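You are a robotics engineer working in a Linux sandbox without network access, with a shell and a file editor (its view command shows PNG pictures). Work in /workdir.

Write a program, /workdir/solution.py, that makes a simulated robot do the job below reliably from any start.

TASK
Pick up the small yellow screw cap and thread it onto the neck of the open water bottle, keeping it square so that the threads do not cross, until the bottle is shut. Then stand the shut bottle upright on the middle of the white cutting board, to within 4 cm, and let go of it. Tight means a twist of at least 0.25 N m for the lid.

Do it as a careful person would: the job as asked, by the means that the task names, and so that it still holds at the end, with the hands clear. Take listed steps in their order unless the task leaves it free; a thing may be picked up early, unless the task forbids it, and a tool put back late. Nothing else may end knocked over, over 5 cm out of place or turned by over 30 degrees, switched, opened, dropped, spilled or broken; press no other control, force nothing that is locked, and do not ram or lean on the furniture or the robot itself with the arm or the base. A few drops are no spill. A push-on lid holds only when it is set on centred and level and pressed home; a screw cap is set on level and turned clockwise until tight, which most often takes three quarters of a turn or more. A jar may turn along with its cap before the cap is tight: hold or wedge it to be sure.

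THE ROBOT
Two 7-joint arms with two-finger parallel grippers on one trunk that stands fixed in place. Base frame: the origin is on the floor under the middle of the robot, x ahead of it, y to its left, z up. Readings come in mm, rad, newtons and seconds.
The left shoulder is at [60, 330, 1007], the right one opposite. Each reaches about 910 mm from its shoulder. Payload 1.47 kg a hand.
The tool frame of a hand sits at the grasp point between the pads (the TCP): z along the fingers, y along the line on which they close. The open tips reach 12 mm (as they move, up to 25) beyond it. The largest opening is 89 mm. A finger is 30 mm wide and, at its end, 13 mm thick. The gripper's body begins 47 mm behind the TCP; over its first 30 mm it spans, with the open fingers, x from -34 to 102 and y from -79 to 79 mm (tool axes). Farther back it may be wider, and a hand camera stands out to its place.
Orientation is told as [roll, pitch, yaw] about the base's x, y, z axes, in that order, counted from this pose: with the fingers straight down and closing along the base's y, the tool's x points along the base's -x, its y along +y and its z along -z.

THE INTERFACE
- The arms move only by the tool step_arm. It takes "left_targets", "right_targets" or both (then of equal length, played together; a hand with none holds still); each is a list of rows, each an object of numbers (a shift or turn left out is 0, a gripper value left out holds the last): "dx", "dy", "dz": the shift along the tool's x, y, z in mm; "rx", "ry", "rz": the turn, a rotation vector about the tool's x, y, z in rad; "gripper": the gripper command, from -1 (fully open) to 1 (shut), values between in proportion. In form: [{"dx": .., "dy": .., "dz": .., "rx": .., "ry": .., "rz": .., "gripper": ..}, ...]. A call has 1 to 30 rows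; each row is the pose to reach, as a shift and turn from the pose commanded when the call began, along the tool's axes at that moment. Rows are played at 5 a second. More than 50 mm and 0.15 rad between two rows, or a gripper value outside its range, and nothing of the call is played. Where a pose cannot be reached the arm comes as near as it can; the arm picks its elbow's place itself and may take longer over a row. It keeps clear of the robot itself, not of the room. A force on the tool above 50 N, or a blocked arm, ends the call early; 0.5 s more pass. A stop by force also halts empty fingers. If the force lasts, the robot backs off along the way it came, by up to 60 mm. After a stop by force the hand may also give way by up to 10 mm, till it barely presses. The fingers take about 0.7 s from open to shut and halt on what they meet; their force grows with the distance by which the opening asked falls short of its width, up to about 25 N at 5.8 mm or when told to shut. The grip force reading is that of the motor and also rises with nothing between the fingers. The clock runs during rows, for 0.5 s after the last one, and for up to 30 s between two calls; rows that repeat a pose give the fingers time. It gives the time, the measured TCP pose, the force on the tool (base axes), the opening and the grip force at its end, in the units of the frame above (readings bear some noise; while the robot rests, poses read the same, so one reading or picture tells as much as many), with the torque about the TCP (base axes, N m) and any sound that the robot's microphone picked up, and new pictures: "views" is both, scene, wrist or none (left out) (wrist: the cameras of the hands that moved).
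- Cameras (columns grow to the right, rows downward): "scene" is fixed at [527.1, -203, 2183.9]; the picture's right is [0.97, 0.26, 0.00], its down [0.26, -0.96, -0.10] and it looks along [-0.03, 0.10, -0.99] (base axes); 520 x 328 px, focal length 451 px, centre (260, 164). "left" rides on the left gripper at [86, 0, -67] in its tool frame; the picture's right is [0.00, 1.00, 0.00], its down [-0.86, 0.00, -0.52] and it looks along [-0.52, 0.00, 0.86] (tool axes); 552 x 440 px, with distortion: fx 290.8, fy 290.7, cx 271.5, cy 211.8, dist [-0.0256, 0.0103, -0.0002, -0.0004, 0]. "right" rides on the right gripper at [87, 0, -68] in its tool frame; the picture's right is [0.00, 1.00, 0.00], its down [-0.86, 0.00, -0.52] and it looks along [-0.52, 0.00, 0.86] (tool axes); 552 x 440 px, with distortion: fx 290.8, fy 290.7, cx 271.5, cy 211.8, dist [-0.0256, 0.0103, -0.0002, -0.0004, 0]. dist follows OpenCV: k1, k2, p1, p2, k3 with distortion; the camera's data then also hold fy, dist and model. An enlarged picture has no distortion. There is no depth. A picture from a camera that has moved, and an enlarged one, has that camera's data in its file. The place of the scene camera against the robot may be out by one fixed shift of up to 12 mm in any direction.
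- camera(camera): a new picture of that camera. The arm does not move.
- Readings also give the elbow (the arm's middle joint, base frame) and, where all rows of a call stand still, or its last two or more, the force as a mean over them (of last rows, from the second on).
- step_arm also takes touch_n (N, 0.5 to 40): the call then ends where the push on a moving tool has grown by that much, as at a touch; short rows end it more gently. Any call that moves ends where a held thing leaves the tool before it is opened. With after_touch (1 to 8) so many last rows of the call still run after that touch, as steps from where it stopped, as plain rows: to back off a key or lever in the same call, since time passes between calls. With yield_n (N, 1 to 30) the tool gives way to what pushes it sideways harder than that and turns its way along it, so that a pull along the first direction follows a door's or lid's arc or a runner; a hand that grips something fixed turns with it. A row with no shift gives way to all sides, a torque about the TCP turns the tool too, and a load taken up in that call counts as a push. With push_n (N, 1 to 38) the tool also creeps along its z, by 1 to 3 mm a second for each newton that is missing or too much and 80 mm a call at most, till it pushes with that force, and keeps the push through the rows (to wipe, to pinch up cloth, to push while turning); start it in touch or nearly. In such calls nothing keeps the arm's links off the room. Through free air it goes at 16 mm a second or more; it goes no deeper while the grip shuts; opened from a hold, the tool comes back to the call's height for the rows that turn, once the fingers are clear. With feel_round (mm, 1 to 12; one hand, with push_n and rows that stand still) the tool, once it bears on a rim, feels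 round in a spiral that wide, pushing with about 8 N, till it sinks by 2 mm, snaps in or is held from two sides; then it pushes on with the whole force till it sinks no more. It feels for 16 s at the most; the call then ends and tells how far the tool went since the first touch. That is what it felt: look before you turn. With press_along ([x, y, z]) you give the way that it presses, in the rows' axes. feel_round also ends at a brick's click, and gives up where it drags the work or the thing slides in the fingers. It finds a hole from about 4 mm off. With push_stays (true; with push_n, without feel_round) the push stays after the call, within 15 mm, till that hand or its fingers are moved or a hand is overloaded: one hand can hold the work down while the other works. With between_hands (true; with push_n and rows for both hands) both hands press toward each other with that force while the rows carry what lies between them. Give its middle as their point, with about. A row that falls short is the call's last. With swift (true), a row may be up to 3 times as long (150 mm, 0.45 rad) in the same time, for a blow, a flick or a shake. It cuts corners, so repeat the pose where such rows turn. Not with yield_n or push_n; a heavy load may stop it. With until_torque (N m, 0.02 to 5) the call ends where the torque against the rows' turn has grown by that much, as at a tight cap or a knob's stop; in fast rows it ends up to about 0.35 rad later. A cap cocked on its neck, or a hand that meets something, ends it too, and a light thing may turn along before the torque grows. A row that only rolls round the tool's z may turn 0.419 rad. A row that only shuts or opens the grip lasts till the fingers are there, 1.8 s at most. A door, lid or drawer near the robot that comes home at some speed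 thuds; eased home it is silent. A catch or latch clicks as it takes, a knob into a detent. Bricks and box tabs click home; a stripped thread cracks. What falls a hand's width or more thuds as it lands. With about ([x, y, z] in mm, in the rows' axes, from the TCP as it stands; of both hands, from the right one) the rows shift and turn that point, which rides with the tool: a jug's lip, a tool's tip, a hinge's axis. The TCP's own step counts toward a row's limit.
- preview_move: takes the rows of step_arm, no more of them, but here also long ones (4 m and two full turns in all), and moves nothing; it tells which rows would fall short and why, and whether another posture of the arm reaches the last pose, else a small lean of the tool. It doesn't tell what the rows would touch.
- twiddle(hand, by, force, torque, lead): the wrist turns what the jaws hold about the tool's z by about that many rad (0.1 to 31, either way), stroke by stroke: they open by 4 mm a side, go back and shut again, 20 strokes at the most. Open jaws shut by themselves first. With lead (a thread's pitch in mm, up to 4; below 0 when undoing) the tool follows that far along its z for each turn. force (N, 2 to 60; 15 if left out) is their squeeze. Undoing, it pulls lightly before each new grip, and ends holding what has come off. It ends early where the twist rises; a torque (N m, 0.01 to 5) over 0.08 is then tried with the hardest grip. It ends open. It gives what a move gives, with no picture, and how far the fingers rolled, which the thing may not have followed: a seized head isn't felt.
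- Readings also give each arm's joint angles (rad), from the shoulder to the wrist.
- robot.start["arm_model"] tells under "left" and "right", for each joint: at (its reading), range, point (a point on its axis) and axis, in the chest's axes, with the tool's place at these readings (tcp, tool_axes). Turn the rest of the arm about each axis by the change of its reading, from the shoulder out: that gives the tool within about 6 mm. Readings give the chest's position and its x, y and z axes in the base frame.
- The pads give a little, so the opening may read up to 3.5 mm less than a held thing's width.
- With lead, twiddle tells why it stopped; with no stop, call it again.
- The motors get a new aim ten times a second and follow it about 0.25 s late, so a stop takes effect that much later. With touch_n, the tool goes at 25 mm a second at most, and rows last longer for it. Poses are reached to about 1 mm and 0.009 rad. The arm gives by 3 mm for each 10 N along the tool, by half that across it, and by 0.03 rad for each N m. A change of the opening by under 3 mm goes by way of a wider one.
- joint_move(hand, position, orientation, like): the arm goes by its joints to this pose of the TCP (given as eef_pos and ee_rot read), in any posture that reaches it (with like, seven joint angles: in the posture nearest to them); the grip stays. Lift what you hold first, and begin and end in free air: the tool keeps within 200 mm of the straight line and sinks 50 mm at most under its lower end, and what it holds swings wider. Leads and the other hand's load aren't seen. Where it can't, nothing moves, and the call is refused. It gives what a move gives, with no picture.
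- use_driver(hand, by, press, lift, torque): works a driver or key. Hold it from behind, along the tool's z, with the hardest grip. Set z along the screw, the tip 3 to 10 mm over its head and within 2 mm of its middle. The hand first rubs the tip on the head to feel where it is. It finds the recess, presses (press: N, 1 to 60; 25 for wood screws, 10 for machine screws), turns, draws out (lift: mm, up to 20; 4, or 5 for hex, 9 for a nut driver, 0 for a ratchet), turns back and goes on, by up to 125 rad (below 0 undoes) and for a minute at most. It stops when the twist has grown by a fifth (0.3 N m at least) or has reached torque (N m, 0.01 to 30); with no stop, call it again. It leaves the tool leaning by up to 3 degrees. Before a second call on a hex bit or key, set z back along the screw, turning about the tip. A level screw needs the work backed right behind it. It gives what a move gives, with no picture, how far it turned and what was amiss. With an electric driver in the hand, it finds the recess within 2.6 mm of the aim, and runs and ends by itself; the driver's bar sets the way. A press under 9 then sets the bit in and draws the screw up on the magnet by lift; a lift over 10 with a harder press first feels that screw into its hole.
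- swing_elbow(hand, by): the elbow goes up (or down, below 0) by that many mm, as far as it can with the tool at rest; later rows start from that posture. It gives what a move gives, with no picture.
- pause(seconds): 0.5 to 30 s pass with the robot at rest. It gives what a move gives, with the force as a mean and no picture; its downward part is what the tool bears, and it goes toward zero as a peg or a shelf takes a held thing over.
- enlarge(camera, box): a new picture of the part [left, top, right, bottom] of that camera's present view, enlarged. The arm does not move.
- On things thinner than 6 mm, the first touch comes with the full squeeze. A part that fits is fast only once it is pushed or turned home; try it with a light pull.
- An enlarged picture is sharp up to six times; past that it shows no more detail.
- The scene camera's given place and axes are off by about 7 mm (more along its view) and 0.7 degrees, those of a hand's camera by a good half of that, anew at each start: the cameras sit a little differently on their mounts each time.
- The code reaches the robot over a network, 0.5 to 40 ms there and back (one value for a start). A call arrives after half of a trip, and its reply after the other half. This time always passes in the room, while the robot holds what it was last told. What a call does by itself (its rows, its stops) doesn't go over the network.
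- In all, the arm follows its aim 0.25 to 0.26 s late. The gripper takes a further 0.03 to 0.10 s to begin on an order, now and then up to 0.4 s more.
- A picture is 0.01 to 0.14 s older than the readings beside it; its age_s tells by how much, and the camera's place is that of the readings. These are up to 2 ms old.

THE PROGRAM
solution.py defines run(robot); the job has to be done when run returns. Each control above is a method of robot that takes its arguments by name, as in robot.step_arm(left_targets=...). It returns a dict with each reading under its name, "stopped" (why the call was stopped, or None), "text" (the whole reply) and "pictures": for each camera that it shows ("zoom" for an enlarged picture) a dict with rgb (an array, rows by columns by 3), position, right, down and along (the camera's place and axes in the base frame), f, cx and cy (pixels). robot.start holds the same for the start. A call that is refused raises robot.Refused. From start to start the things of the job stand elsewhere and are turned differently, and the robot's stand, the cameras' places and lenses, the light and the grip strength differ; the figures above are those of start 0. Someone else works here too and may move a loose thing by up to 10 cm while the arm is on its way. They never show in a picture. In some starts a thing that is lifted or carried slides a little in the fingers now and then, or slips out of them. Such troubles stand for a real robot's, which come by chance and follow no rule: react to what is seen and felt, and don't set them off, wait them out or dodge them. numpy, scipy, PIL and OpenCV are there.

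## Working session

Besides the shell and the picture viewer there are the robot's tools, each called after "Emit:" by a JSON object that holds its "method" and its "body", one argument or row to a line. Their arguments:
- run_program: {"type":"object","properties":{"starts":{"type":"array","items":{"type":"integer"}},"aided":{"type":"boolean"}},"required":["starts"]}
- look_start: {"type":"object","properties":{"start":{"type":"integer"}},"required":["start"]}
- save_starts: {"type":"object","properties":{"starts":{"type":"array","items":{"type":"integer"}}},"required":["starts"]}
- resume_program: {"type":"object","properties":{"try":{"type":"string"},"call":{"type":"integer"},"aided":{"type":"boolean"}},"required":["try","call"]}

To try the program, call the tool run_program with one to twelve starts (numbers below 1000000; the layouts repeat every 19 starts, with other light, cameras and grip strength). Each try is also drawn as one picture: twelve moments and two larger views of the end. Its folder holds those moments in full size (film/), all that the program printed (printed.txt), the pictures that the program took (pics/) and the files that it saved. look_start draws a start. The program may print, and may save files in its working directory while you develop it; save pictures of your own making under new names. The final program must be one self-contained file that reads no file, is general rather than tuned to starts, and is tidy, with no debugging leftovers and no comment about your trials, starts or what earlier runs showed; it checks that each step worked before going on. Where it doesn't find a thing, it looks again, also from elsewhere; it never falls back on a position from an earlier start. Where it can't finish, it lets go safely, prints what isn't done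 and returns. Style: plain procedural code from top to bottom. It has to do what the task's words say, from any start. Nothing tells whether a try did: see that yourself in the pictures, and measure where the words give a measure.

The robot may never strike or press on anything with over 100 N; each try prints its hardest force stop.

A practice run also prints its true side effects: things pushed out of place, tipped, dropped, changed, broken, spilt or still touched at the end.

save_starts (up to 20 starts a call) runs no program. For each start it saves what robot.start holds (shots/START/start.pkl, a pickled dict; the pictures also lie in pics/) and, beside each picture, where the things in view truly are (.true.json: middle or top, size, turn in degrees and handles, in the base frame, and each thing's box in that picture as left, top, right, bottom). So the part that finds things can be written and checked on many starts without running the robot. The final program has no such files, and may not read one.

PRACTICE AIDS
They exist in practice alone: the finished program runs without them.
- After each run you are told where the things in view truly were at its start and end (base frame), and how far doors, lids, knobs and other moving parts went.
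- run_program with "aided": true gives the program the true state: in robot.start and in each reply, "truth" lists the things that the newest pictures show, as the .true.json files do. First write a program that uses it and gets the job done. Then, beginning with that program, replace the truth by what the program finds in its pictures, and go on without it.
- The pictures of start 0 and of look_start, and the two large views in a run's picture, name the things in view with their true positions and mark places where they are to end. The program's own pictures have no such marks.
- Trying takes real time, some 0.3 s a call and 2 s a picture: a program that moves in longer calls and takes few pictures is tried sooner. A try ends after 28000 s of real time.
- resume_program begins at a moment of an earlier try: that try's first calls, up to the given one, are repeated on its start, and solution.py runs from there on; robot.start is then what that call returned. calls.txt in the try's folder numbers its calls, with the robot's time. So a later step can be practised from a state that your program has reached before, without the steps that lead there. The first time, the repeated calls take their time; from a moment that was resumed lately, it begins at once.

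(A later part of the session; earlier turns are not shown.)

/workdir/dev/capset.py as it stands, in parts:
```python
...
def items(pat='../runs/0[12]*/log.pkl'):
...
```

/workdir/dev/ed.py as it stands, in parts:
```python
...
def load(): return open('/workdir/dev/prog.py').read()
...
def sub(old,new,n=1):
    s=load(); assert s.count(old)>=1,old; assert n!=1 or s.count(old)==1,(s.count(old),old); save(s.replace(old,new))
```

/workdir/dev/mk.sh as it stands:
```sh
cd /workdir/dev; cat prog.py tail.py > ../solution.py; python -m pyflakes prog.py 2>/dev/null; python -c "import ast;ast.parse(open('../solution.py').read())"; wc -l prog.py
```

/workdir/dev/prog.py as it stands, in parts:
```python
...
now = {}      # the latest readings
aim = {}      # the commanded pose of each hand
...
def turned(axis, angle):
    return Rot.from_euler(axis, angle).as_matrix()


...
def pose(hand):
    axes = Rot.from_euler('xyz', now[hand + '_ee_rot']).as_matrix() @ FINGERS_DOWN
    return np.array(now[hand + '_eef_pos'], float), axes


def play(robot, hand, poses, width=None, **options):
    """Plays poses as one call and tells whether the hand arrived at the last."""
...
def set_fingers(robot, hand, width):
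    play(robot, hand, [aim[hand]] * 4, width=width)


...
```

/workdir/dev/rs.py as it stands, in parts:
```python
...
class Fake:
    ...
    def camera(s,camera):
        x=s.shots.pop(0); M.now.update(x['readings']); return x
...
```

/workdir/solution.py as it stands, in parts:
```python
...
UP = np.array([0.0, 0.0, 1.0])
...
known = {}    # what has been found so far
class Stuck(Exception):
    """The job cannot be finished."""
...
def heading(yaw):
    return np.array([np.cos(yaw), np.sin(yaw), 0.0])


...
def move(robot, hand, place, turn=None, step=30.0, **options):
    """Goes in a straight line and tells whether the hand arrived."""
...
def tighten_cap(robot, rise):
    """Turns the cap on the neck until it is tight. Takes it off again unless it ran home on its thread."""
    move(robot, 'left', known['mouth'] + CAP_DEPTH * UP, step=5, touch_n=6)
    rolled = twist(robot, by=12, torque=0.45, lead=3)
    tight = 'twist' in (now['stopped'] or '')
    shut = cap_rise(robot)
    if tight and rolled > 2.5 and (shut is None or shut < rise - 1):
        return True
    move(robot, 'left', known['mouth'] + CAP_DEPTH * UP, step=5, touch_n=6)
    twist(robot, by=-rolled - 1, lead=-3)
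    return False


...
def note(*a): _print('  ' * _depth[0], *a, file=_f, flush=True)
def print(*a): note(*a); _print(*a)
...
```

```bash
cd /workdir; cp dev/prog.py solution.py; ls; cat dev/brief.sh; cat dev/sum.py; sh dev/brief.sh 026_start120 | cut -c1-170 | head -150
```

```text
dev
pics
runs
shots
solution.py
start0
#!/bin/sh
# brief.sh RUNDIR [pattern]
grep -v "fit \|bears\|> line_up\|< lower\|leave_bottle\|< put_cap\|< seat_cap\|carrying_height 35\|carrying_height 25" /workdir/runs/$1/dbg.txt | sed 's/the force on the tool changed by as much as was asked.*/touch/; s/  */ /g' | cut -c1-${2:-150}
import sys,glob,re
for d in sorted(glob.glob('/workdir/runs/%03d_*'%int(sys.argv[1])),key=lambda d:int(d.split('start')[1])):
    t=open(d+'/dbg.txt').read(); c=lambda p:len(re.findall(p,t))
    print(d.split('/')[-1],'surveys',c('> survey'),'picks',c('> pick_cap'),'miss',c('pick_cap False'),'put',c('> put_cap'),'seat',c('> seat_cap'),'lines',c('> line_up'),'feel',c('it sank|felt|gave up'),'carry',c('> carry_bottle'),'legs',c('carrying_height'),'grasp',c('> grasp_bottle'),'short',c('SHORT'),'left tool',c('left the tool'),'|',t.strip().split('\n')[-2].strip()[:70],t.strip().split('\n')[-1])
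 > take_bottle () t0
 > survey (0) t0
 [true] water bottle [542. 179. 848.] tilt 0
 [true] board [ 539. -265. 751.] tilt None
 [true] lid [600. 100. 748.] tilt 0
 [true] part-peeled melon [734. 155. 794.] tilt 2
 [true] tool rest [741. -29. 761.] tilt 0
 < survey True
 board [ 540. -260. 751.] bottle ([548. 180. 955.], [ 516. -264. 964.]) cap ([608. 100. 754.], [556. 204. 754.], [ 652. -388. 752.], [596. 192. 754.])
 > calibrate ([548. 180. 955.]) t17
 < calibrate [541.99 178.45 955.06]
 mount [ 0.41 -1.43 -2.85] [ 0.53 -0.04 -0.46]
 > grasp_bottle () t41
 < grasp_bottle True
 < take_bottle None
 > fetch_cap (([608. 100. 754.], [556. 204. 754.], [ 652. -388. 752.], [596. 192. 754.])) t64
 > examine_cap ([608. 100. 754.]) t64
 < cap_patch ([602.4 98.04 754. ], 30.82, -1.88)
 < examine_cap ([600.89 98.58 748.4 ], [0. 0. 1.])
 > make_room ([600.89 98.58 748.4 ], <function fetch_cap.<locals>.<lambda> at) t66
 > carry_bottle ([500. 40. 742.], arr(1660, 3)) t66
 [true] water bottle [541. 180. 873.] tilt 0
 [true] water bottle [497. 42. 872.] tilt 0
 [true] water bottle [499. 41. 850.] tilt 0
 #39 step_arm right [499.3, 39.5, 837.5] w 59.6 F [0.1, 0.1, -5.0] stopped in row 3 (right hand): touch
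 < carry_bottle True
 < make_room None
 > pick_cap ([600.89 98.58 748.4 ], 4.55, 0.00, (0, 0, 20.00)) t92
 < cap_patch ([599.94 100.68 748.4 ], 32.46, 2.76)
 [true] lid [599. 100. 987.] tilt 1
 < pick_cap True
 < fetch_cap None
 [true] lid [540. 64. 985.] tilt 1
 [true] lid [545. 65. 987.] tilt 18
 TEST DROP 0.6027331608894009
 [true] lid [675. 121. 759.] tilt 124
 < cap_rise None
 > fetch_cap (()) t127
 > survey (0) t127
 < survey True
 board [ 540. -264. 751.] bottle ([500. 40. 955.]) cap ([ 640. -384. 763.], [672. 124. 754.], [576. 88. 754.], [596. -20. 754.]) obst 1665
 > examine_cap ([672. 124. 754.]) t142
 < cap_patch None
 < cap_patch ([674.67 121.26 754. ], 30.90, -2.13)
 < examine_cap ([675.73 123.57 748.4 ], [-0. -0. -1.])
 > pick_cap ([675.73 123.57 748.4 ], 1.15, -0.44, (3, 0, 25)) t157
 [true] lid [675. 127. 748.] tilt 180
 #73 step_arm left [672.9, 111.4, 838.8] w 49.9 F [-1.5, -0.2, 0.6] stopped in row 7 (left hand): touch
 < pick_cap False
 > examine_cap ([675.73 123.57 748.4 ]) t172
 < cap_patch None
 < cap_patch None
 < cap_patch None
 < examine_cap None
 > survey (0) t184
 < survey True
 board [ 540. -264. 751.] bottle ([500. 40. 955.]) cap ([ 640. -384. 763.], [668. 128. 754.], [576. 92. 754.], [588. -28. 754.]) obst 1666
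 > examine_cap ([668. 128. 754.]) t204
 < cap_patch None
 < cap_patch ([673.08 124.02 754. ], 29.29, -2.66)
 < examine_cap ([674.35 126.22 748.4 ], [-0. -0. -1.])
 > make_room ([674.35 126.22 748.4 ], <function fetch_cap.<locals>.<lambda> at) t219
 > carry_bottle ([440. 100. 742.], arr(1674, 3)) t219
 [true] water bottle [498. 41. 874.] tilt 0
 [true] water bottle [439. 100. 874.] tilt 0
 [true] water bottle [440. 101. 851.] tilt 0
 #101 step_arm right [440.2, 100.4, 836.9] w 60.2 F [0.5, 0.8, -2.6] stopped in row 4 (right hand): touch
 [true] water bottle [441. 101. 848.] tilt 0
 < carry_bottle True
 < make_room None
 > pick_cap ([674.35 126.22 748.4 ], 0.35, -0.44, (3, 0, 25)) t250
 #107 step_arm left [666.9, 124.3, 847.5] w 50.1 F [-1.4, -0.7, 1.7] stopped in row 6 (left hand): touch
 < pick_cap False
 > examine_cap ([674.35 126.22 748.4 ]) t267
 < cap_patch None
 < cap_patch None
 < cap_patch None
 < examine_cap None
 > survey (0) t279
 < survey True
 board [ 540. -260. 751.] bottle ([440. 100. 955.]) cap ([668. 124. 754.], [ 640. -380. 763.], [432. 88. 752.]) obst 1653
 > examine_cap ([668. 124. 754.]) t298
 < cap_patch None
 < cap_patch None
 < cap_patch None
 < examine_cap None
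 > survey (1) t331
 < survey True
 board [ 540. -264. 751.] bottle ([440. 100. 955.]) cap ([444. 124. 754.], [668. 124. 754.], [808. 120. 754.], [484. 132. 754.]) obst 1351
 > examine_cap ([668. 124. 754.]) t364
 < cap_patch None
 < cap_patch ([673.33 124.1 754. ], 29.66, -2.66)
 < examine_cap ([674.59 126.42 748.4 ], [-0. -0. -1.])
 > pick_cap ([674.59 126.42 748.4 ], 0.75, -0.44, (3, 0, 25)) t380
 [true] part-peeled melon [737. 156. 794.] tilt 3
 #159 step_arm left [670.3, 120.0, 835.5] w 50.0 F [-0.5, 0.5, -0.3] stopped in row 7 (left hand): touch
 [true] part-peeled melon [739. 154. 794.] tilt 2
 < pick_cap False
 > examine_cap ([674.59 126.42 748.4 ]) t395
 < cap_patch None
 < cap_patch ([675.03 126.65 748.4 ], 31.98, 2.90)
 < examine_cap ([675.03 126.65 748.4 ], [-0. -0. -1.])
 > pick_cap ([675.03 126.65 748.4 ], 4.35, 0.44, (-3, 0, 25)) t398
 #169 step_arm left [671.1, 119.6, 845.5] w 49.8 F [-0.7, 0.9, 1.8] stopped in row 7 (left hand): touch
 < pick_cap False
 > examine_cap ([675.03 126.65 748.4 ]) t418
 < cap_patch None
 < cap_patch ([674.5 126.45 748.4 ], 31.98, 2.88)
 < examine_cap ([674.5 126.45 748.4 ], [-0. -0. -1.])
 > pick_cap ([674.5 126.45 748.4 ], 3.35, 0.44, (-3, 0, 25)) t428
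 #179 step_arm left [668.1, 128.2, 848.1] w 49.7 F [-1.1, 0.1, 0.8] stopped in row 6 (left hand): touch
 < pick_cap False
 > examine_cap ([674.5 126.45 748.4 ]) t445
 < cap_patch None
 < cap_patch ([674.82 126.35 748.4 ], 32.02, 2.88)
 < examine_cap ([674.82 126.35 748.4 ], [-0. -0. -1.])
 > pick_cap ([674.82 126.35 748.4 ], 0.75, 0.00, (0, 0, 20.00)) t453
 #189 step_arm left [672.6, 127.7, 831.5] w 50.0 F [0.3, -0.8, 0.3] stopped in row 7 (left hand): touch
 [true] part-peeled melon [742. 155. 794.] tilt 2
 < pick_cap False
 > examine_cap ([674.82 126.35 748.4 ]) t468
 < cap_patch ([675.01 126.31 748.4 ], 31.87, -0.79)
 < examine_cap ([675.01 126.31 748.4 ], [-0. -0. -1.])
 > pick_cap ([675.01 126.31 748.4 ], 0.75, -0.44, (3, 0, 25)) t469
 < cap_patch ([674.95 125.77 748.4 ], 28.12, -2.39)
 [true] part-peeled melon [746. 155. 794.] tilt 3
 #198 step_arm left [669.3, 120.1, 806.4] w 49.9 F [1.2, -0.6, -0.6] stopped in row 2 (left hand): touch
 < pick_cap False
 > examine_cap ([675.01 126.31 748.4 ]) t485
 < cap_patch ([675.05 126.2 748.4 ], 31.89, -0.78)
 < examine_cap ([675.05 126.2 748.4 ], [-0. -0. -1.])
 > pick_cap ([675.05 126.2 748.4 ], 4.35, 0.44, (-3, 0, 25)) t487
 #206 step_arm left [673.8, 118.0, 840.0] w 49.8 F [0.0, -0.3, -0.8] stopped in row 7 (left hand): touch
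 < pick_cap False
 > examine_cap ([675.05 126.2 748.4 ]) t508
 < cap_patch ([675.18 126.4 748.4 ], 31.97, -0.82)
 < examine_cap ([675.18 126.4 748.4 ], [-0. -0. -1.])
 > pick_cap ([675.18 126.4 748.4 ], 3.35, 0.44, (-3, 0, 25)) t516
 #215 step_arm left [668.1, 124.2, 840.4] w 49.9 F [-1.1, -0.5, 0.9] stopped in row 7 (left hand): touch
 < pick_cap False
 > examine_cap ([675.18 126.4 748.4 ]) t535
 < cap_patch ([675.11 126.11 748.4 ], 32.01, -0.93)
 < examine_cap ([675.11 126.11 748.4 ], [-0. -0. -1.])
 > pick_cap ([675.11 126.11 748.4 ], 0.75, 0.00, (0, 0, 20.00)) t542
 < cap_patch ([675.14 126.26 748.4 ], 32.35, -2.35)
 #225 step_arm left [675.6, 125.5, 775.0] w 50.0 F [0.2, -0.5, -0.1] stopped in row 9 (left hand): touch
 < pick_cap False
 > examine_cap ([675.11 126.11 748.4 ]) t560
 < cap_patch ([675.07 126.21 748.4 ], 31.84, -0.88)
 < examine_cap ([675.07 126.21 748.4 ], [-0. -0. -1.])
```

Emit:
{"method": "run_program", "body": {
  "starts": [200,201,202,203,204,205]
}}

```text
start 200: the program ran to its end; ended at 220 s after 92 calls; force stops 0; side effects: none; picture: runs/027_start200/film.png
truly, at the start (base frame, mm): water bottle middle [501.0, 115.0, 848.0], turned 103.0 degrees; board top [559.0, -225.0, 751.0], turned -170.0 degrees; lid middle [600.0, 150.0, 748.0], turned 180.0 degrees
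truly, at the end (base frame, mm): water bottle middle [556.0, -224.0, 857.0], turned 104.0 degrees; board top [559.0, -225.0, 751.0], turned -170.0 degrees; lid middle [556.0, -224.0, 961.0], turned 34.0 degrees; part-peeled melon middle [734.0, 205.0, 794.0], turned 157.0 degrees; tool rest middle [741.0, 21.0, 761.0], turned -179.0 degrees; data lead plug middle [656.0, 395.0, 745.0], turned -179.0 degrees; power lead plug middle [673.0, 418.0, 745.0], turned 157.0 degrees; plastic board middle [559.0, -225.0, 745.0], turned -170.0 degrees; red lead middle [635.0, 430.0, 745.0]; lead sleeve middle [595.0, 433.0, 745.0], turned -177.0 degrees
The bottle is shut and stands on the middle of the board.

start 201: the program ran to its end; ended at 215 s after 90 calls; force stops 0; side effects: none; picture: runs/027_start201/film.png
truly, at the start (base frame, mm): water bottle middle [481.0, 163.0, 848.0], turned 102.0 degrees; board top [506.0, -214.0, 751.0], turned 2.0 degrees; plastic board middle [506.0, -214.0, 745.0], turned 2.0 degrees
truly, at the end (base frame, mm): water bottle middle [505.0, -214.0, 857.0], turned 103.0 degrees; board top [506.0, -214.0, 751.0], turned 2.0 degrees; lid middle [505.0, -214.0, 961.0], turned 39.0 degrees; part-peeled melon middle [784.0, 205.0, 794.0], turned 157.0 degrees; tool rest middle [791.0, 21.0, 761.0], turned -179.0 degrees; data lead plug middle [706.0, 395.0, 745.0], turned -179.0 degrees; plastic board middle [506.0, -214.0, 745.0], turned 2.0 degrees; lead sleeve middle [645.0, 433.0, 745.0], turned -177.0 degrees; power lead plug middle [723.0, 418.0, 745.0], turned 157.0 degrees; red lead middle [685.0, 430.0, 745.0]
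The bottle is shut and stands on the middle of the board.

start 202: the program ran to its end; ended at 215 s after 90 calls; force stops 0; side effects: none; picture: runs/027_start202/film.png
truly, at the start (base frame, mm): water bottle middle [509.0, 244.0, 848.0], turned -72.0 degrees; board top [630.0, -200.0, 752.0], turned -90.0 degrees
truly, at the end (base frame, mm): water bottle middle [633.0, -211.0, 858.0], turned -86.0 degrees; board top [630.0, -200.0, 752.0], turned -90.0 degrees; lid middle [633.0, -212.0, 962.0], turned 145.0 degrees; part-peeled melon middle [734.0, 205.0, 794.0], turned 157.0 degrees; tool rest middle [741.0, 21.0, 761.0], turned -179.0 degrees; data lead plug middle [656.0, 395.0, 745.0], turned -179.0 degrees; power lead plug middle [673.0, 418.0, 745.0], turned 157.0 degrees; red lead middle [635.0, 430.0, 745.0]; lead sleeve middle [595.0, 433.0, 745.0], turned -177.0 degrees
The bottle is shut and stands on the middle of the board.

start 203: the program ran to its end; ended at 228 s after 88 calls; force stops 0; side effects: none; picture: runs/027_start203/film.png
truly, at the start (base frame, mm): water bottle middle [406.0, -221.0, 846.0], turned -112.0 degrees; board top [630.0, -250.0, 752.0], turned -90.0 degrees; lid middle [600.0, 100.0, 748.0], turned 180.0 degrees
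truly, at the end (base frame, mm): water bottle middle [629.0, -241.0, 858.0], turned -115.0 degrees; board top [630.0, -250.0, 752.0], turned -90.0 degrees; lid middle [629.0, -242.0, 962.0], turned 152.0 degrees; part-peeled melon middle [734.0, 155.0, 794.0], turned 157.0 degrees; data lead plug middle [656.0, 345.0, 745.0], turned -179.0 degrees; power lead plug middle [673.0, 368.0, 745.0], turned 157.0 degrees; red lead middle [635.0, 380.0, 745.0]; tool rest middle [741.0, -29.0, 761.0], turned -179.0 degrees; lead sleeve middle [595.0, 383.0, 745.0], turned -177.0 degrees; plastic board middle [630.0, -250.0, 746.0], turned -90.0 degrees
The bottle is shut and stands on the middle of the board.

start 204: the program ran to its end; ended at 194 s after 81 calls; force stops 0; side effects: none; picture: runs/027_start204/film.png
truly, at the start (base frame, mm): water bottle middle [479.0, 107.0, 848.0], turned 103.0 degrees; board top [691.0, -157.0, 751.0], turned 2.0 degrees
truly, at the end (base frame, mm): water bottle middle [694.0, -151.0, 857.0], turned 86.0 degrees; board top [691.0, -157.0, 751.0], turned 2.0 degrees; part-peeled melon middle [784.0, 255.0, 794.0], turned 157.0 degrees; lid middle [694.0, -151.0, 961.0], turned -24.0 degrees; tool rest middle [791.0, 71.0, 761.0], turned -179.0 degrees; data lead plug middle [706.0, 445.0, 745.0], turned -179.0 degrees
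The bottle is shut and stands on the middle of the board.

start 205: the program ran to its end; ended at 222 s after 90 calls; force stops 0; side effects: none; picture: runs/027_start205/film.png
truly, at the start (base frame, mm): water bottle middle [444.0, 114.0, 848.0], turned 35.0 degrees; board top [612.0, -278.0, 751.0], turned -4.0 degrees
truly, at the end (base frame, mm): water bottle middle [609.0, -272.0, 857.0], turned 28.0 degrees; board top [612.0, -278.0, 751.0], turned -4.0 degrees; lid middle [609.0, -272.0, 961.0], turned 155.0 degrees; part-peeled melon middle [684.0, 155.0, 794.0], turned 157.0 degrees; data lead plug middle [606.0, 345.0, 745.0], turned -179.0 degrees; tool rest middle [691.0, -29.0, 761.0], turned -179.0 degrees; power lead plug middle [623.0, 368.0, 745.0], turned 157.0 degrees; red lead middle [585.0, 380.0, 745.0]; lead sleeve middle [545.0, 383.0, 745.0], turned -177.0 degrees; plastic board middle [612.0, -278.0, 745.0], turned -4.0 degrees
The bottle is shut and stands on the middle of the board.
```

View /workdir/runs/027_start202/film.png

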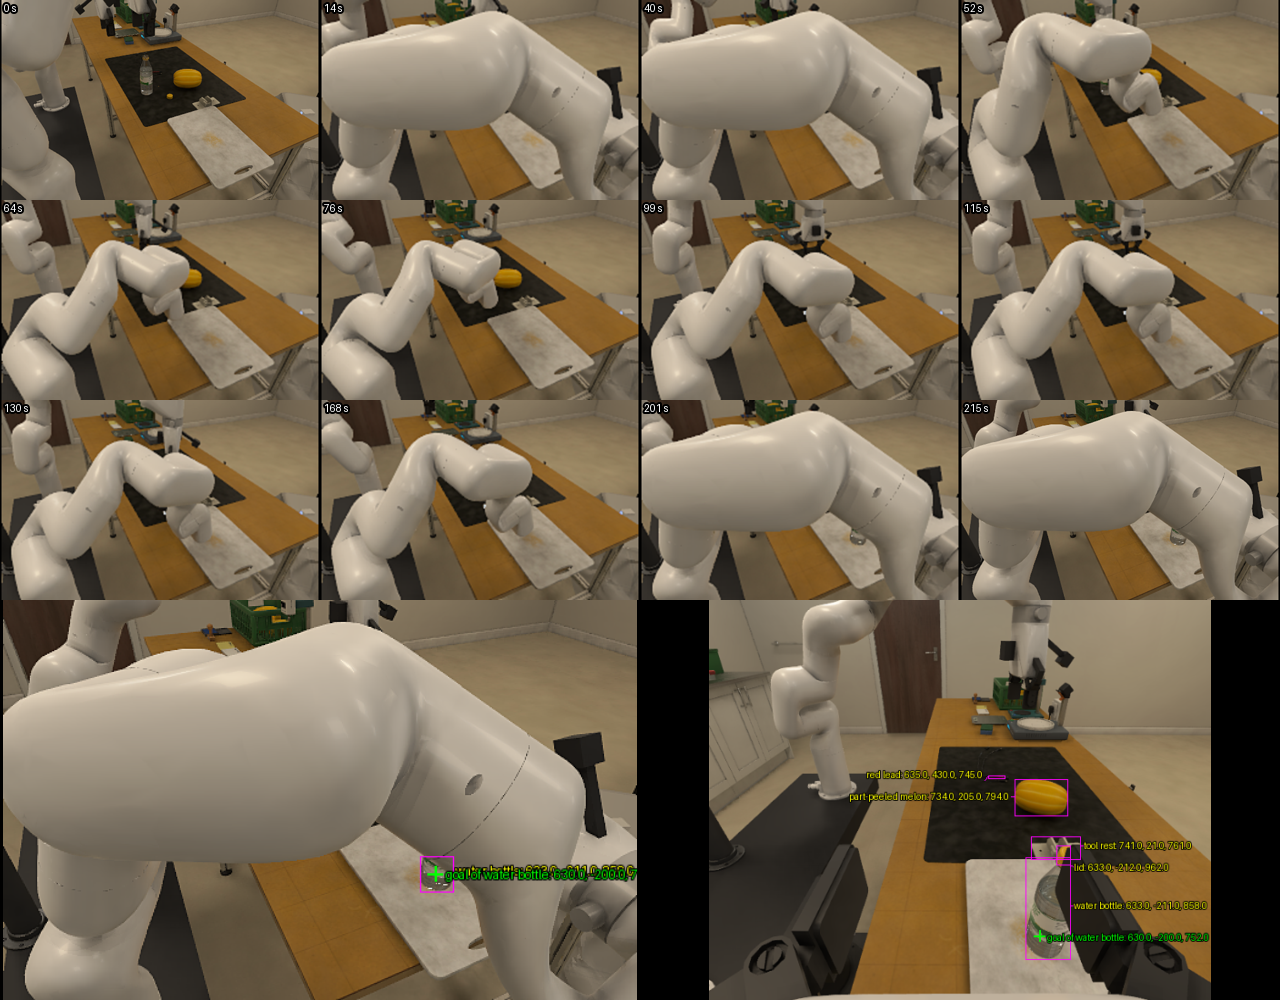

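```bash
cd /workdir; ls runs/027_start202; cat runs/027_start202/calls.txt | cut -c1-140 | sed -n 40,75p;  sh dev/brief.sh 026_start120 | cut -c1-150 | sed -n 151,260p | grep -v cap_patch
```

```text
calls.txt
film
film.png
pics
printed.txt
solution.py
40 88.9 s step_arm
41 90.2 s step_arm
42 91.8 s step_arm
43 92.7 s step_arm
44 94.4 s step_arm
45 99.0 s step_arm
46 99.9 s step_arm
47 108.7 s step_arm
48 108.7 s enlarge
49 111.3 s step_arm
50 112.8 s step_arm
51 115.1 s step_arm
52 119.2 s step_arm
53 119.3 s enlarge
54 120.9 s step_arm
55 120.9 s enlarge
56 122.5 s step_arm
57 122.5 s enlarge
58 123.9 s step_arm
59 126.8 s step_arm
60 128.4 s step_arm
61 129.5 s step_arm
62 130.4 s step_arm
63 130.4 s enlarge
64 132.8 s step_arm
65 159.1 s twiddle
66 160.2 s step_arm
67 162.1 s step_arm
68 162.1 s enlarge
69 166.4 s step_arm
70 168.1 s step_arm
71 179.6 s step_arm
72 183.9 s step_arm
73 185.4 s step_arm
74 186.3 s step_arm
75 188.1 s step_arm
 > pick_cap ([675.07 126.21 748.4 ], 2.55, 0.44, (-3, 0, 25)) t561
 [true] part-peeled melon [749. 156. 794.] tilt 2
 #232 step_arm left [668.3, 130.6, 852.7] w 49.4 F [-2.7, -0.2, 1.4] stopped in row 6 (left hand): touch
 < pick_cap False
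 > examine_cap ([675.07 126.21 748.4 ]) t577
 < examine_cap ([675.05 126.25 748.4 ], [-0. -0. -1.])
 > pick_cap ([675.05 126.25 748.4 ], 0.75, -0.44, (3, 0, 25)) t581
 [true] lid [674. 124. 981.] tilt 180
 < pick_cap True
 > put_cap (1.13, (3, 0, 25)) t600
 [true] lid [513. 299. 980.] tilt 155
 [true] lid [520. 283. 919.] tilt 90
 [true] lid [519. 279. 773.] tilt 90
 [true] lid [519. 282. 759.] tilt 90
 #247 step_arm left [511.7, 303.4, 766.2] w 31.0 F [0.2, 0.2, 0.2] stopped in row 11 (left hand): touch
 [true] lid [515. 281. 758.] tilt 90
 > examine_cap ([520. 280. 754.]) t622
 < examine_cap ([514.36 281.19 757.8 ], [ 0.33 -0.94 0. ])
 > pick_cap ([514.36 281.19 757.8 ], 1.91, -0.44, (-11, 0, 21.30)) t631
 [true] lid [513. 281. 991.] tilt 90
 < pick_cap True
 > put_cap (1.13, (-11, 0, 21.30)) t655
 [true] lid [511. 308. 982.] tilt 65
 [true] lid [521. 281. 917.] tilt 1
 [true] lid [518. 281. 767.] tilt 0
 [true] lid [520. 280. 749.] tilt 0
 #267 step_arm left [515.6, 294.0, 770.1] w 31.6 F [-0.7, -0.2, 0.9] stopped in row 14 (left hand): touch
 > examine_cap ([520. 280. 754.]) t676
 < examine_cap ([519.29 280.32 748.4 ], [0. 0. 1.])
 > pick_cap ([519.29 280.32 748.4 ], 0.35, 0.00, (0, 0, 20.00)) t683
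 [true] lid [518. 281. 987.] tilt 1
 < pick_cap True
 < fetch_cap None
 > take_bottle () t710
 > grasp_bottle () t710
 [true] lid [440. 98. 984.] tilt 1
 < grasp_bottle True
 < take_bottle None
 [true] water bottle [438. 101. 849.] tilt 0
 [true] lid [437. 101. 985.] tilt 8
 TEST DROP 0.8925116001136421
 [true] lid [435. 102. 956.] tilt 27
 < cap_rise None
 > seat_cap (2.60) t746
 [true] lid [437. 104. 978.] tilt 26
 < line_up None
 > seat_cap (3.30) t748
 [true] lid [435. 100. 979.] tilt 26
 < line_up None
 > seat_cap (1.90) t751
 [true] lid [438. 102. 979.] tilt 26
 < line_up None
 > put_cap (0.00, (0, 0, 20.00)) t755
 [true] lid [519. 284. 981.] tilt 26
 [true] lid [519. 285. 914.] tilt 26
 [true] lid [520. 284. 764.] tilt 26
 [true] lid [519. 284. 755.] tilt 26
 #312 step_arm left [519.7, 279.1, 780.7] w 31.9 F [0.9, 0.7, 0.8] stopped in row 8 (left hand): touch
 [true] lid [523. 280. 748.] tilt 0
 > take_bottle () t782
 > survey (0) t782
 < survey True
 board [ 540. -264. 751.] bottle ([440. 100. 955.], [ 508. -264. 964.]) cap ([520. 280. 754.], [440. 112. 754.], [ 640. -384. 763.], [768. 96. 754.]) 
 > calibrate ([440. 100. 955.]) t801
 < calibrate [438.06 100.74 954.99]
 mount [ 1.31 -1.86 -3.32] [ 0.4 -0.27 -0.19]
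 > grasp_bottle () t828
 < grasp_bottle True
 < take_bottle None
 > fetch_cap (([520. 280. 754.])) t850
 > examine_cap ([520. 280. 754.]) t850
 < examine_cap ([522.29 280.16 748.4 ], [0. 0. 1.])
 > pick_cap ([522.29 280.16 748.4 ], 0.35, 0.00, (0, 0, 20.00)) t855
 [true] lid [523. 279. 983.] tilt 0
 < pick_cap True
 < fetch_cap None
 > seat_cap (2.60) t882
 [true] lid [437. 103. 985.] tilt 0
 [true] lid [438. 102. 975.] tilt 0
 < line_up 20.37
 [true] lid [436. 102. 967.] tilt 0
 < line_up 20.17
 < line_up 20.25
 [true] lid [438. 101. 955.] tilt 0
 #369 step_arm left [438.4, 101.2, 975.1] w 31.7 F [-0.8, -0.6, 0.5] stopped in row 11 (left hand): touch
 < cap_rise -0.29
 > tighten_cap (-0.29) t897
 [true] lid [438. 101. 952.] tilt 0
 #375 twiddle left [438.6, 100.7, 972.2] w 47.4 F [-0.3, -0.8, -0.1] the twist at the wrist rose to the torque asked for ['fingers rolled: 4.625']
 < cap_rise -3.63
 < tighten_cap True
 > carry_bottle ([ 540. -264. 751.], arr(1577, 3)) t929
 < carrying_height 34.00
 [true] water bottle [439. 101. 884.] tilt 0
 [true] lid [439. 101. 987.] tilt 0
 [true] water bottle [ 540. -262. 883.] tilt 0
 [true] lid [ 540. -262. 986.] tilt 0
 [true] water bottle [ 540. -264. 858.] tilt 0
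 [true] lid [ 540. -264. 961.] tilt 0
 #382 step_arm right [539.6, -264.3, 846.6] w 59.6 F [0.2, -0.5, -4.4] stopped in row 19 (right hand): touch
 < carry_bottle True
 > survey (0) t966
```

```bash
cd /workdir; cat dev/res.sh; cat dev/ed.py; cat dev/mode_drop.py; cat > /tmp/t1.py <<'EOF'


def run(robot):
    now.update(robot.start); aim.update(left=pose('left'), right=pose('right'))
    def lid(r):
        r = robot.camera(camera='left')
        return [(t.get('turn'), t.get('centre')) for t in r.get('truth', []) if t['name'] == 'lid']
    print(now['text'][:600])
    print(lid(now))
    set_fingers(robot, 'left', 0)
    p, a = aim['left']
    for ang in [0.0, 0.03, 0.06, 0.09, 0.06, 0.0, -0.03, -0.06, -0.09, -0.12, -0.16, -0.2, -0.25, -0.3, -0.4, -0.5]:
        play(robot, 'left', [(p, a @ turned('z', ang))] * 3)
        print(ang, 'L', now['left_torque'][2], 'R', now['right_torque'][2], 'yaw', round(now['left_ee_rot'][2], 3), now['left_grip_force'], lid(now) if ang in (0, 0.09, -0.12, -0.2, -0.3, -0.5) else '')
EOF
cat dev/prog.py /tmp/t1.py > solution.py
```

```text
#!/bin/sh
# usage: res.sh RUNDIR 'python body using robot'  -> builds a solution.py for resume_program
sh /workdir/dev/mk.sh
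cat >> /workdir/solution.py <<EOF

def _run(robot):
    now.update(robot.start); aim.update(left=pose('left'), right=pose('right'))
    known.update(pickle.loads($(python - "$1" <<'P'
import pickle,sys,numpy as np
L=pickle.load(open('/workdir/runs/%s/log.pkl'%sys.argv[1],'rb'))
k=dict([x for n,x in L if n=='known'][0])
k['mount']=[x['mount'] for n,x in L if n!='known'][-1]
k['room']=k['room'].astype(np.float16); k['obstacles']=k['obstacles'].astype(np.float32)
import zlib,base64
print("__import__('zlib').decompress(__import__('base64').b64decode(%r))"%base64.b64encode(zlib.compress(pickle.dumps(k))))
P
)))
    look(robot, 'left')
$2
EOF
import re
def load(): return open('/workdir/dev/prog.py').read()
def save(s): open('/workdir/dev/prog.py','w').write(s)
def span(s,name):
    a=s.index('\ndef %s('%name)+1; m=re.search(r'\n\n\n(?=\S)',s[a:]); return a,(a+m.start()+1 if m else len(s))
def put(name,text):
    s=load(); a,b=span(s,name); save(s[:a]+text.lstrip('\n')+s[b:] if text.strip() else s[:a]+s[b+2:])
def sub(old,new,n=1):
    s=load(); assert s.count(old)>=1,old; assert n!=1 or s.count(old)==1,(s.count(old),old); save(s.replace(old,new))

_sc = seat_cap; _drops = [2]
def seat_cap(robot, yaw):
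    if _drops[0] > 0:
        _drops[0] -= 1
        rng = np.random.default_rng(int(now['t'] * 100)); s = rng.uniform(0, 1)
        hover(robot, aim['left'][0] + s * (at_height(known['mouth'], TRAVEL) - aim['left'][0]), left_yaw() + s * (yaw - left_yaw()))
        move(robot, 'left', aim['left'][0], aim['left'][1] @ turned('y', rng.uniform(-0.5, 0.5)))
        note('TEST DROP', s); set_fingers(robot, 'left', 50); set_fingers(robot, 'left', 0); return
    return _sc(robot, yaw)
```

Emit:
{"method": "resume_program", "body": {
  "try": "027_start202",
  "call": 65,
  "aided": true
}}

```text
start 202: the program ran to its end; ended at 179 s after 25 calls; force stops 0; side effects: bottle is still touched; bottle/cap is still touched; picture: runs/028_start202/film.png
truly, at the start (base frame, mm): water bottle middle [509.0, 244.0, 848.0], turned -72.0 degrees; board top [630.0, -200.0, 752.0], turned -90.0 degrees
truly, at the end (base frame, mm): water bottle middle [540.0, 41.0, 848.0], turned -75.0 degrees; board top [630.0, -200.0, 752.0], turned -90.0 degrees; lid middle [540.0, 41.0, 952.0], turned -171.0 degrees; tool rest middle [741.0, 21.0, 761.0], turned -179.0 degrees; part-peeled melon middle [734.0, 205.0, 794.0], turned 157.0 degrees; plastic board middle [630.0, -200.0, 746.0], turned -90.0 degrees; data lead plug middle [656.0, 395.0, 745.0], turned -179.0 degrees; lead sleeve middle [595.0, 433.0, 745.0], turned -177.0 degrees; power lead plug middle [673.0, 418.0, 745.0], turned 157.0 degrees; red lead middle [635.0, 430.0, 745.0]
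t: 158.9
left_eef_pos: [540.1, 40.6, 973.5]
left_ee_rot: [0.0, 0.003, 1.913]
left_ft_force: [0.2, 0.3, -0.2]
left_mean force: [-0.12, 0.18, 0.25]
left_torque: [0.02, 0.01, 0.02]
left_gripper_width: 47.3
left_grip_force: 0.1
left_joint angles: [0.379, 0.305, 0.188, 1.639, -0.058, 1.203, -0.648]
left_elbow: [185.3, 270.7, 1269.4]
right_eef_pos: [540.2, 40.3, 837.0]
right_ee_rot: [-2.127, 1.567, 2.585]
right_ft_force: [-2.2, -0.2, -0.9]
right_mean force: [-1.59, 0.54, 0.06]
right_torque: [0.02, 0.05, 0.01]
right_gripper_width: 59.3
right_grip_force: 21.9
right_joint angles: [0.188, 0.784, 0.093, 
[(None, [540.0, 41.0, 952.0])]
0.0 L -0.04 R 0.04 yaw 1.913 22.7 [(None, [540.0, 41.0, 952.0])]
0.03 L 0.39 R -0.42 yaw 1.895 23.1 
0.06 L 0.44 R -0.44 yaw 1.862 22.8 
0.09 L 0.44 R -0.44 yaw 1.831 23.0 [(None, [540.0, 41.0, 952.0])]
0.06 L 0.14 R -0.06 yaw 1.846 22.9 
0.0 L -0.48 R 0.46 yaw 1.89 22.6 [(None, [540.0, 40.0, 952.0])]
-0.03 L -0.43 R 0.47 yaw 1.929 22.9 
-0.06 L -0.46 R 0.43 yaw 1.961 23.2 
-0.09 L -0.41 R 0.44 yaw 1.995 23.1 
-0.12 L -0.39 R 0.41 yaw 2.03 22.7 [(None, [540.0, 41.0, 952.0])]
-0.16 L -0.32 R 0.29 yaw 2.077 23.1 
-0.2 L -0.29 R 0.27 yaw 2.117 22.8 [(None, [540.0, 40.0, 952.0])]
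-0.25 L -0.24 R 0.26 yaw 2.162 22.6 
-0.3 L -0.18 R 0.21 yaw 2.215 22.8 [(None, [540.0, 41.0, 952.0])]
-0.4 L -0.06 R 0.05 yaw 2.318 22.8 
-0.5 L -0.03 R 0.05 yaw 2.419 22.5 [(None, [540.0, 41.0, 952.0])]
```

```bash
cd /workdir; python - <<'EOF'
import pickle,glob,numpy as np
out={}
for d in sorted(glob.glob('runs/02[0-6]_*/log.pkl')+glob.glob('runs/01[5-9]_*/log.pkl')):
    s=int(d.split('start')[1].split('/')[0])
    if s in out: continue
    try: L=pickle.load(open(d,'rb'))
    except Exception: continue
    g=[x['readings']['left_grip_force'] for n,x in L if n!='known' and 'readings' in x and 26<x['readings']['left_gripper_width']<36]
    r=[x['readings']['right_grip_force'] for n,x in L if n!='known' and 'readings' in x and 50<x['readings']['right_gripper_width']<68]
    if g and r: out[s]=(round(np.median(g),1),round(np.median(r),1))
print(sorted(out.items(),key=lambda x:x[1]))
EOF
grep -h "twiddle" runs/02*/dbg.txt | sed 's/.*\] the/the/; s/\[.fingers.*//' | sort | uniq -c
sed -i 's/for ang in \[.*\]:/for ang in [0.0, 0.05, 0.1, 0.15, 0.2, 0.3, 0.4, 0.5, 0.6, 0.7,0.6,0.5,0.4,0.3,0.2,0.1,0.0,-0.1,-0.2]:/; s/, lid(now) if ang.*/, [l for l in now["text"].split("\\n") if "sound" in l], now["stopped"])/; s/print(now\[.text.\]\[:600\])/print(now["text"][600:][-500:])/' /tmp/t1.py; cat dev/prog.py /tmp/t1.py > solution.py
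```

```text
[(11, (np.float64(20.5), np.float64(20.6))), (1, (np.float64(20.9), np.float64(20.8))), (112, (np.float64(21.9), np.float64(21.5))), (106, (np.float64(24.0), np.float64(23.7))), (0, (np.float64(24.8), np.float64(24.5))), (113, (np.float64(24.9), np.float64(24.7))), (13, (np.float64(25.2), np.float64(24.3))), (103, (np.float64(25.4), np.float64(24.7))), (6, (np.float64(27.2), np.float64(26.4))), (7, (np.float64(27.2), np.float64(27.3))), (15, (np.float64(27.4), np.float64(26.7))), (8, (np.float64(27.4), np.float64(26.7))), (125, (np.float64(27.4), np.float64(27.9))), (117, (np.float64(27.6), np.float64(27.5))), (2, (np.float64(27.6), np.float64(27.6))), (9, (np.float64(27.6), np.float64(27.7))), (18, (np.float64(27.7), np.float64(27.7))), (115, (np.float64(27.8), np.float64(26.8))), (12, (np.float64(27.8), np.float64(27.1))), (14, (np.float64(27.8), np.float64(27.4))), (100, (np.float64(27.8), np.float64(27.4))), (104, (np.float64(27.8), np.float64(27.4))), (4, (np.float64(27.8), np.float64(27.6))), (118, (np.float64(27.8), np.float64(27.6))), (107, (np.float64(27.9), np.float64(27.4))), (110, (np.float64(27.9), np.float64(27.4))), (101, (np.float64(27.9), np.float64(27.5))), (120, (np.float64(27.9), np.float64(27.5))), (108, (np.float64(27.9), np.float64(27.6))), (5, (np.float64(27.9), np.float64(27.7))), (121, (np.float64(27.9), np.float64(27.8))), (122, (np.float64(28.0), np.float64(27.3))), (3, (np.float64(28.0), np.float64(27.4))), (10, (np.float64(28.0), np.float64(27.6))), (105, (np.float64(28.0), np.float64(27.6))), (111, (np.float64(28.1), np.float64(27.4))), (102, (np.float64(28.1), np.float64(27.6))), (116, (np.float64(28.1), np.float64(27.8))), (124, (np.float64(28.1), np.float64(27.8))), (109, (np.float64(28.2), np.float64(27.2))), (17, (np.float64(28.2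), np.float64(27.3)))]
     35 the twist at the wrist rose to the torque asked for 
```

Emit:
{"method": "resume_program", "body": {
  "try": "027_start202",
  "call": 65,
  "aided": true
}}

```text
start 202: the program ran to its end; ended at 182 s after 21 calls; force stops 0; side effects: bottle is still touched; bottle/cap is still touched; picture: runs/029_start202/film.png
truly, at the start (base frame, mm): water bottle middle [509.0, 244.0, 848.0], turned -72.0 degrees; board top [630.0, -200.0, 752.0], turned -90.0 degrees
truly, at the end (base frame, mm): water bottle middle [540.0, 40.0, 849.0], turned -75.0 degrees; board top [630.0, -200.0, 752.0], turned -90.0 degrees; lid middle [540.0, 39.0, 953.0], turned -156.0 degrees; tool rest middle [741.0, 21.0, 761.0], turned -179.0 degrees; part-peeled melon middle [734.0, 205.0, 794.0], turned 157.0 degrees; plastic board middle [630.0, -200.0, 746.0], turned -90.0 degrees; data lead plug middle [656.0, 395.0, 745.0], turned -179.0 degrees; lead sleeve middle [595.0, 433.0, 745.0], turned -177.0 degrees; power lead plug middle [673.0, 418.0, 745.0], turned 157.0 degrees; red lead middle [635.0, 430.0, 745.0]
1.901, 1.773, 1.403, -2.705]
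right_elbow: [298.3, -281.7, 1177.1]
chest position: [0.1, 0.1, 1006.8]
chest axes: [[1.0, 0.0, 0.0], [0.0, 1.0, 0.0], [0.0, 0.0, 1.0]]
fingers rolled: 4.625
strokes: 4
stopped: the twist at the wrist rose to the torque asked for
[(None, [540.0, 41.0, 952.0])]
0.0 L -0.04 R 0.04 yaw 1.913 22.7 [] None
0.05 L 0.45 R -0.45 yaw 1.876 23.1 [] None
0.1 L 0.43 R -0.47 yaw 1.822 22.8 [] None
0.15 L 0.67 R -0.71 yaw 1.777 22.6 [] None
0.2 L 0.7 R -0.74 yaw 1.724 22.6 [] None
0.3 L 0.61 R -0.64 yaw 1.618 22.4 [] None
0.4 L 0.63 R -0.66 yaw 1.515 23.0 [] None
0.5 L 0.49 R -0.52 yaw 1.415 22.6 [] None
0.6 L 0.65 R -0.71 yaw 1.314 22.5 [] None
0.7 L 0.59 R -0.62 yaw 1.218 22.8 [] None
0.6 L -0.46 R 0.42 yaw 1.279 23.6 [] None
0.5 L -0.45 R 0.38 yaw 1.391 23.3 [] None
0.4 L -0.3 R 0.28 yaw 1.501 22.5 [] None
0.3 L -0.23 R 0.18 yaw 1.604 22.6 [] None
0.2 L -0.12 R 0.02 yaw 1.717 23.0 [] None
0.1 L -0.01 R -0.02 yaw 1.811 22.8 [] None
0.0 L 0.01 R -0.05 yaw 1.918 22.6 [] None
-0.1 L -0.01 R -0.04 yaw 2.011 22.3 [] None
-0.2 L -0.03 R 0.02 yaw 2.116 22.6 [] None
```

```bash
cd /workdir; python - <<'EOF'
import sys; sys.path.insert(0,'dev')
from ed import *
sub("torque=0.45","torque=0.4")
EOF
cat > dev/mode_mix.py <<'EOF'

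import os, re as _re
_M = {}
def _once(k):
    if _M.get('mode') == k and not _M.get('done'): _M['done'] = True; note('TEST', k); return True
_rng = np.random.default_rng()
def _tilt(robot, deg, depth=20):
    p, a = aim['left']; R = Rot.from_rotvec(np.radians(deg) * heading(_rng.uniform(0, 6.28))).as_matrix()
    c = p - depth * UP; move(robot, 'left', c + R @ (p - c), R @ a, step=5)
_lo = lower
def lower(robot, hand, depth, force):
    if hand == 'left' and depth == 18:
        if _once('seat tilt'): _tilt(robot, 14)
        if _once('seat off'): move(robot, 'left', aim['left'][0] + 4 * heading(_rng.uniform(0, 6.28)))
    if hand == 'right' and known['shut'] and _once('stuck lifted'): raise Stuck('test')
    return _lo(robot, hand, depth, force)
_tw = twist
def twist(robot, **o):
    if _once('twist tilt'): _tilt(robot, 12)
    return _tw(robot, **o)
_gb = grasp_bottle
def grasp_bottle(robot):
    if _once('bottle'): known['mouth'] = known['mouth'] + _rng.uniform(20, 100) * heading(_rng.uniform(0, 6.28))
    return _gb(robot)
_sb = stand_on_board
def stand_on_board(robot):
    if _once('board'): known['board'] = known['board'] + 95 * heading(_rng.uniform(0, 6.28))
    return _sb(robot)
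_pc = pick_cap
def pick_cap(robot, middle, *a):
    if _once('cap'): middle = middle + _rng.uniform(15, 60) * heading(_rng.uniform(2, 4.5))
    return _pc(robot, middle, *a)
_sc = seat_cap
def seat_cap(robot, yaw):
    if _once('stuck both'): raise Stuck('test')
    return _sc(robot, yaw)
_run2 = run
def run(robot):
    modes = MODES
    _M['mode'] = modes[int(_rng.integers(len(modes)))]
    m = _re.search(r'start(\d+)', os.getcwd())
    if m: _M['mode'] = modes[int(m.group(1)) % len(modes)]
    _print('mode', _M['mode'], bool(m))
    _run2(robot)
EOF
sh dev/mk.sh; echo "MODES = ['seat tilt','twist tilt','bottle','board','cap','seat off','stuck both','stuck lifted','twist tilt','seat tilt','bottle','board']" >> solution.py; cat dev/mode_mix.py >> solution.py
```

```text
997 prog.py
```

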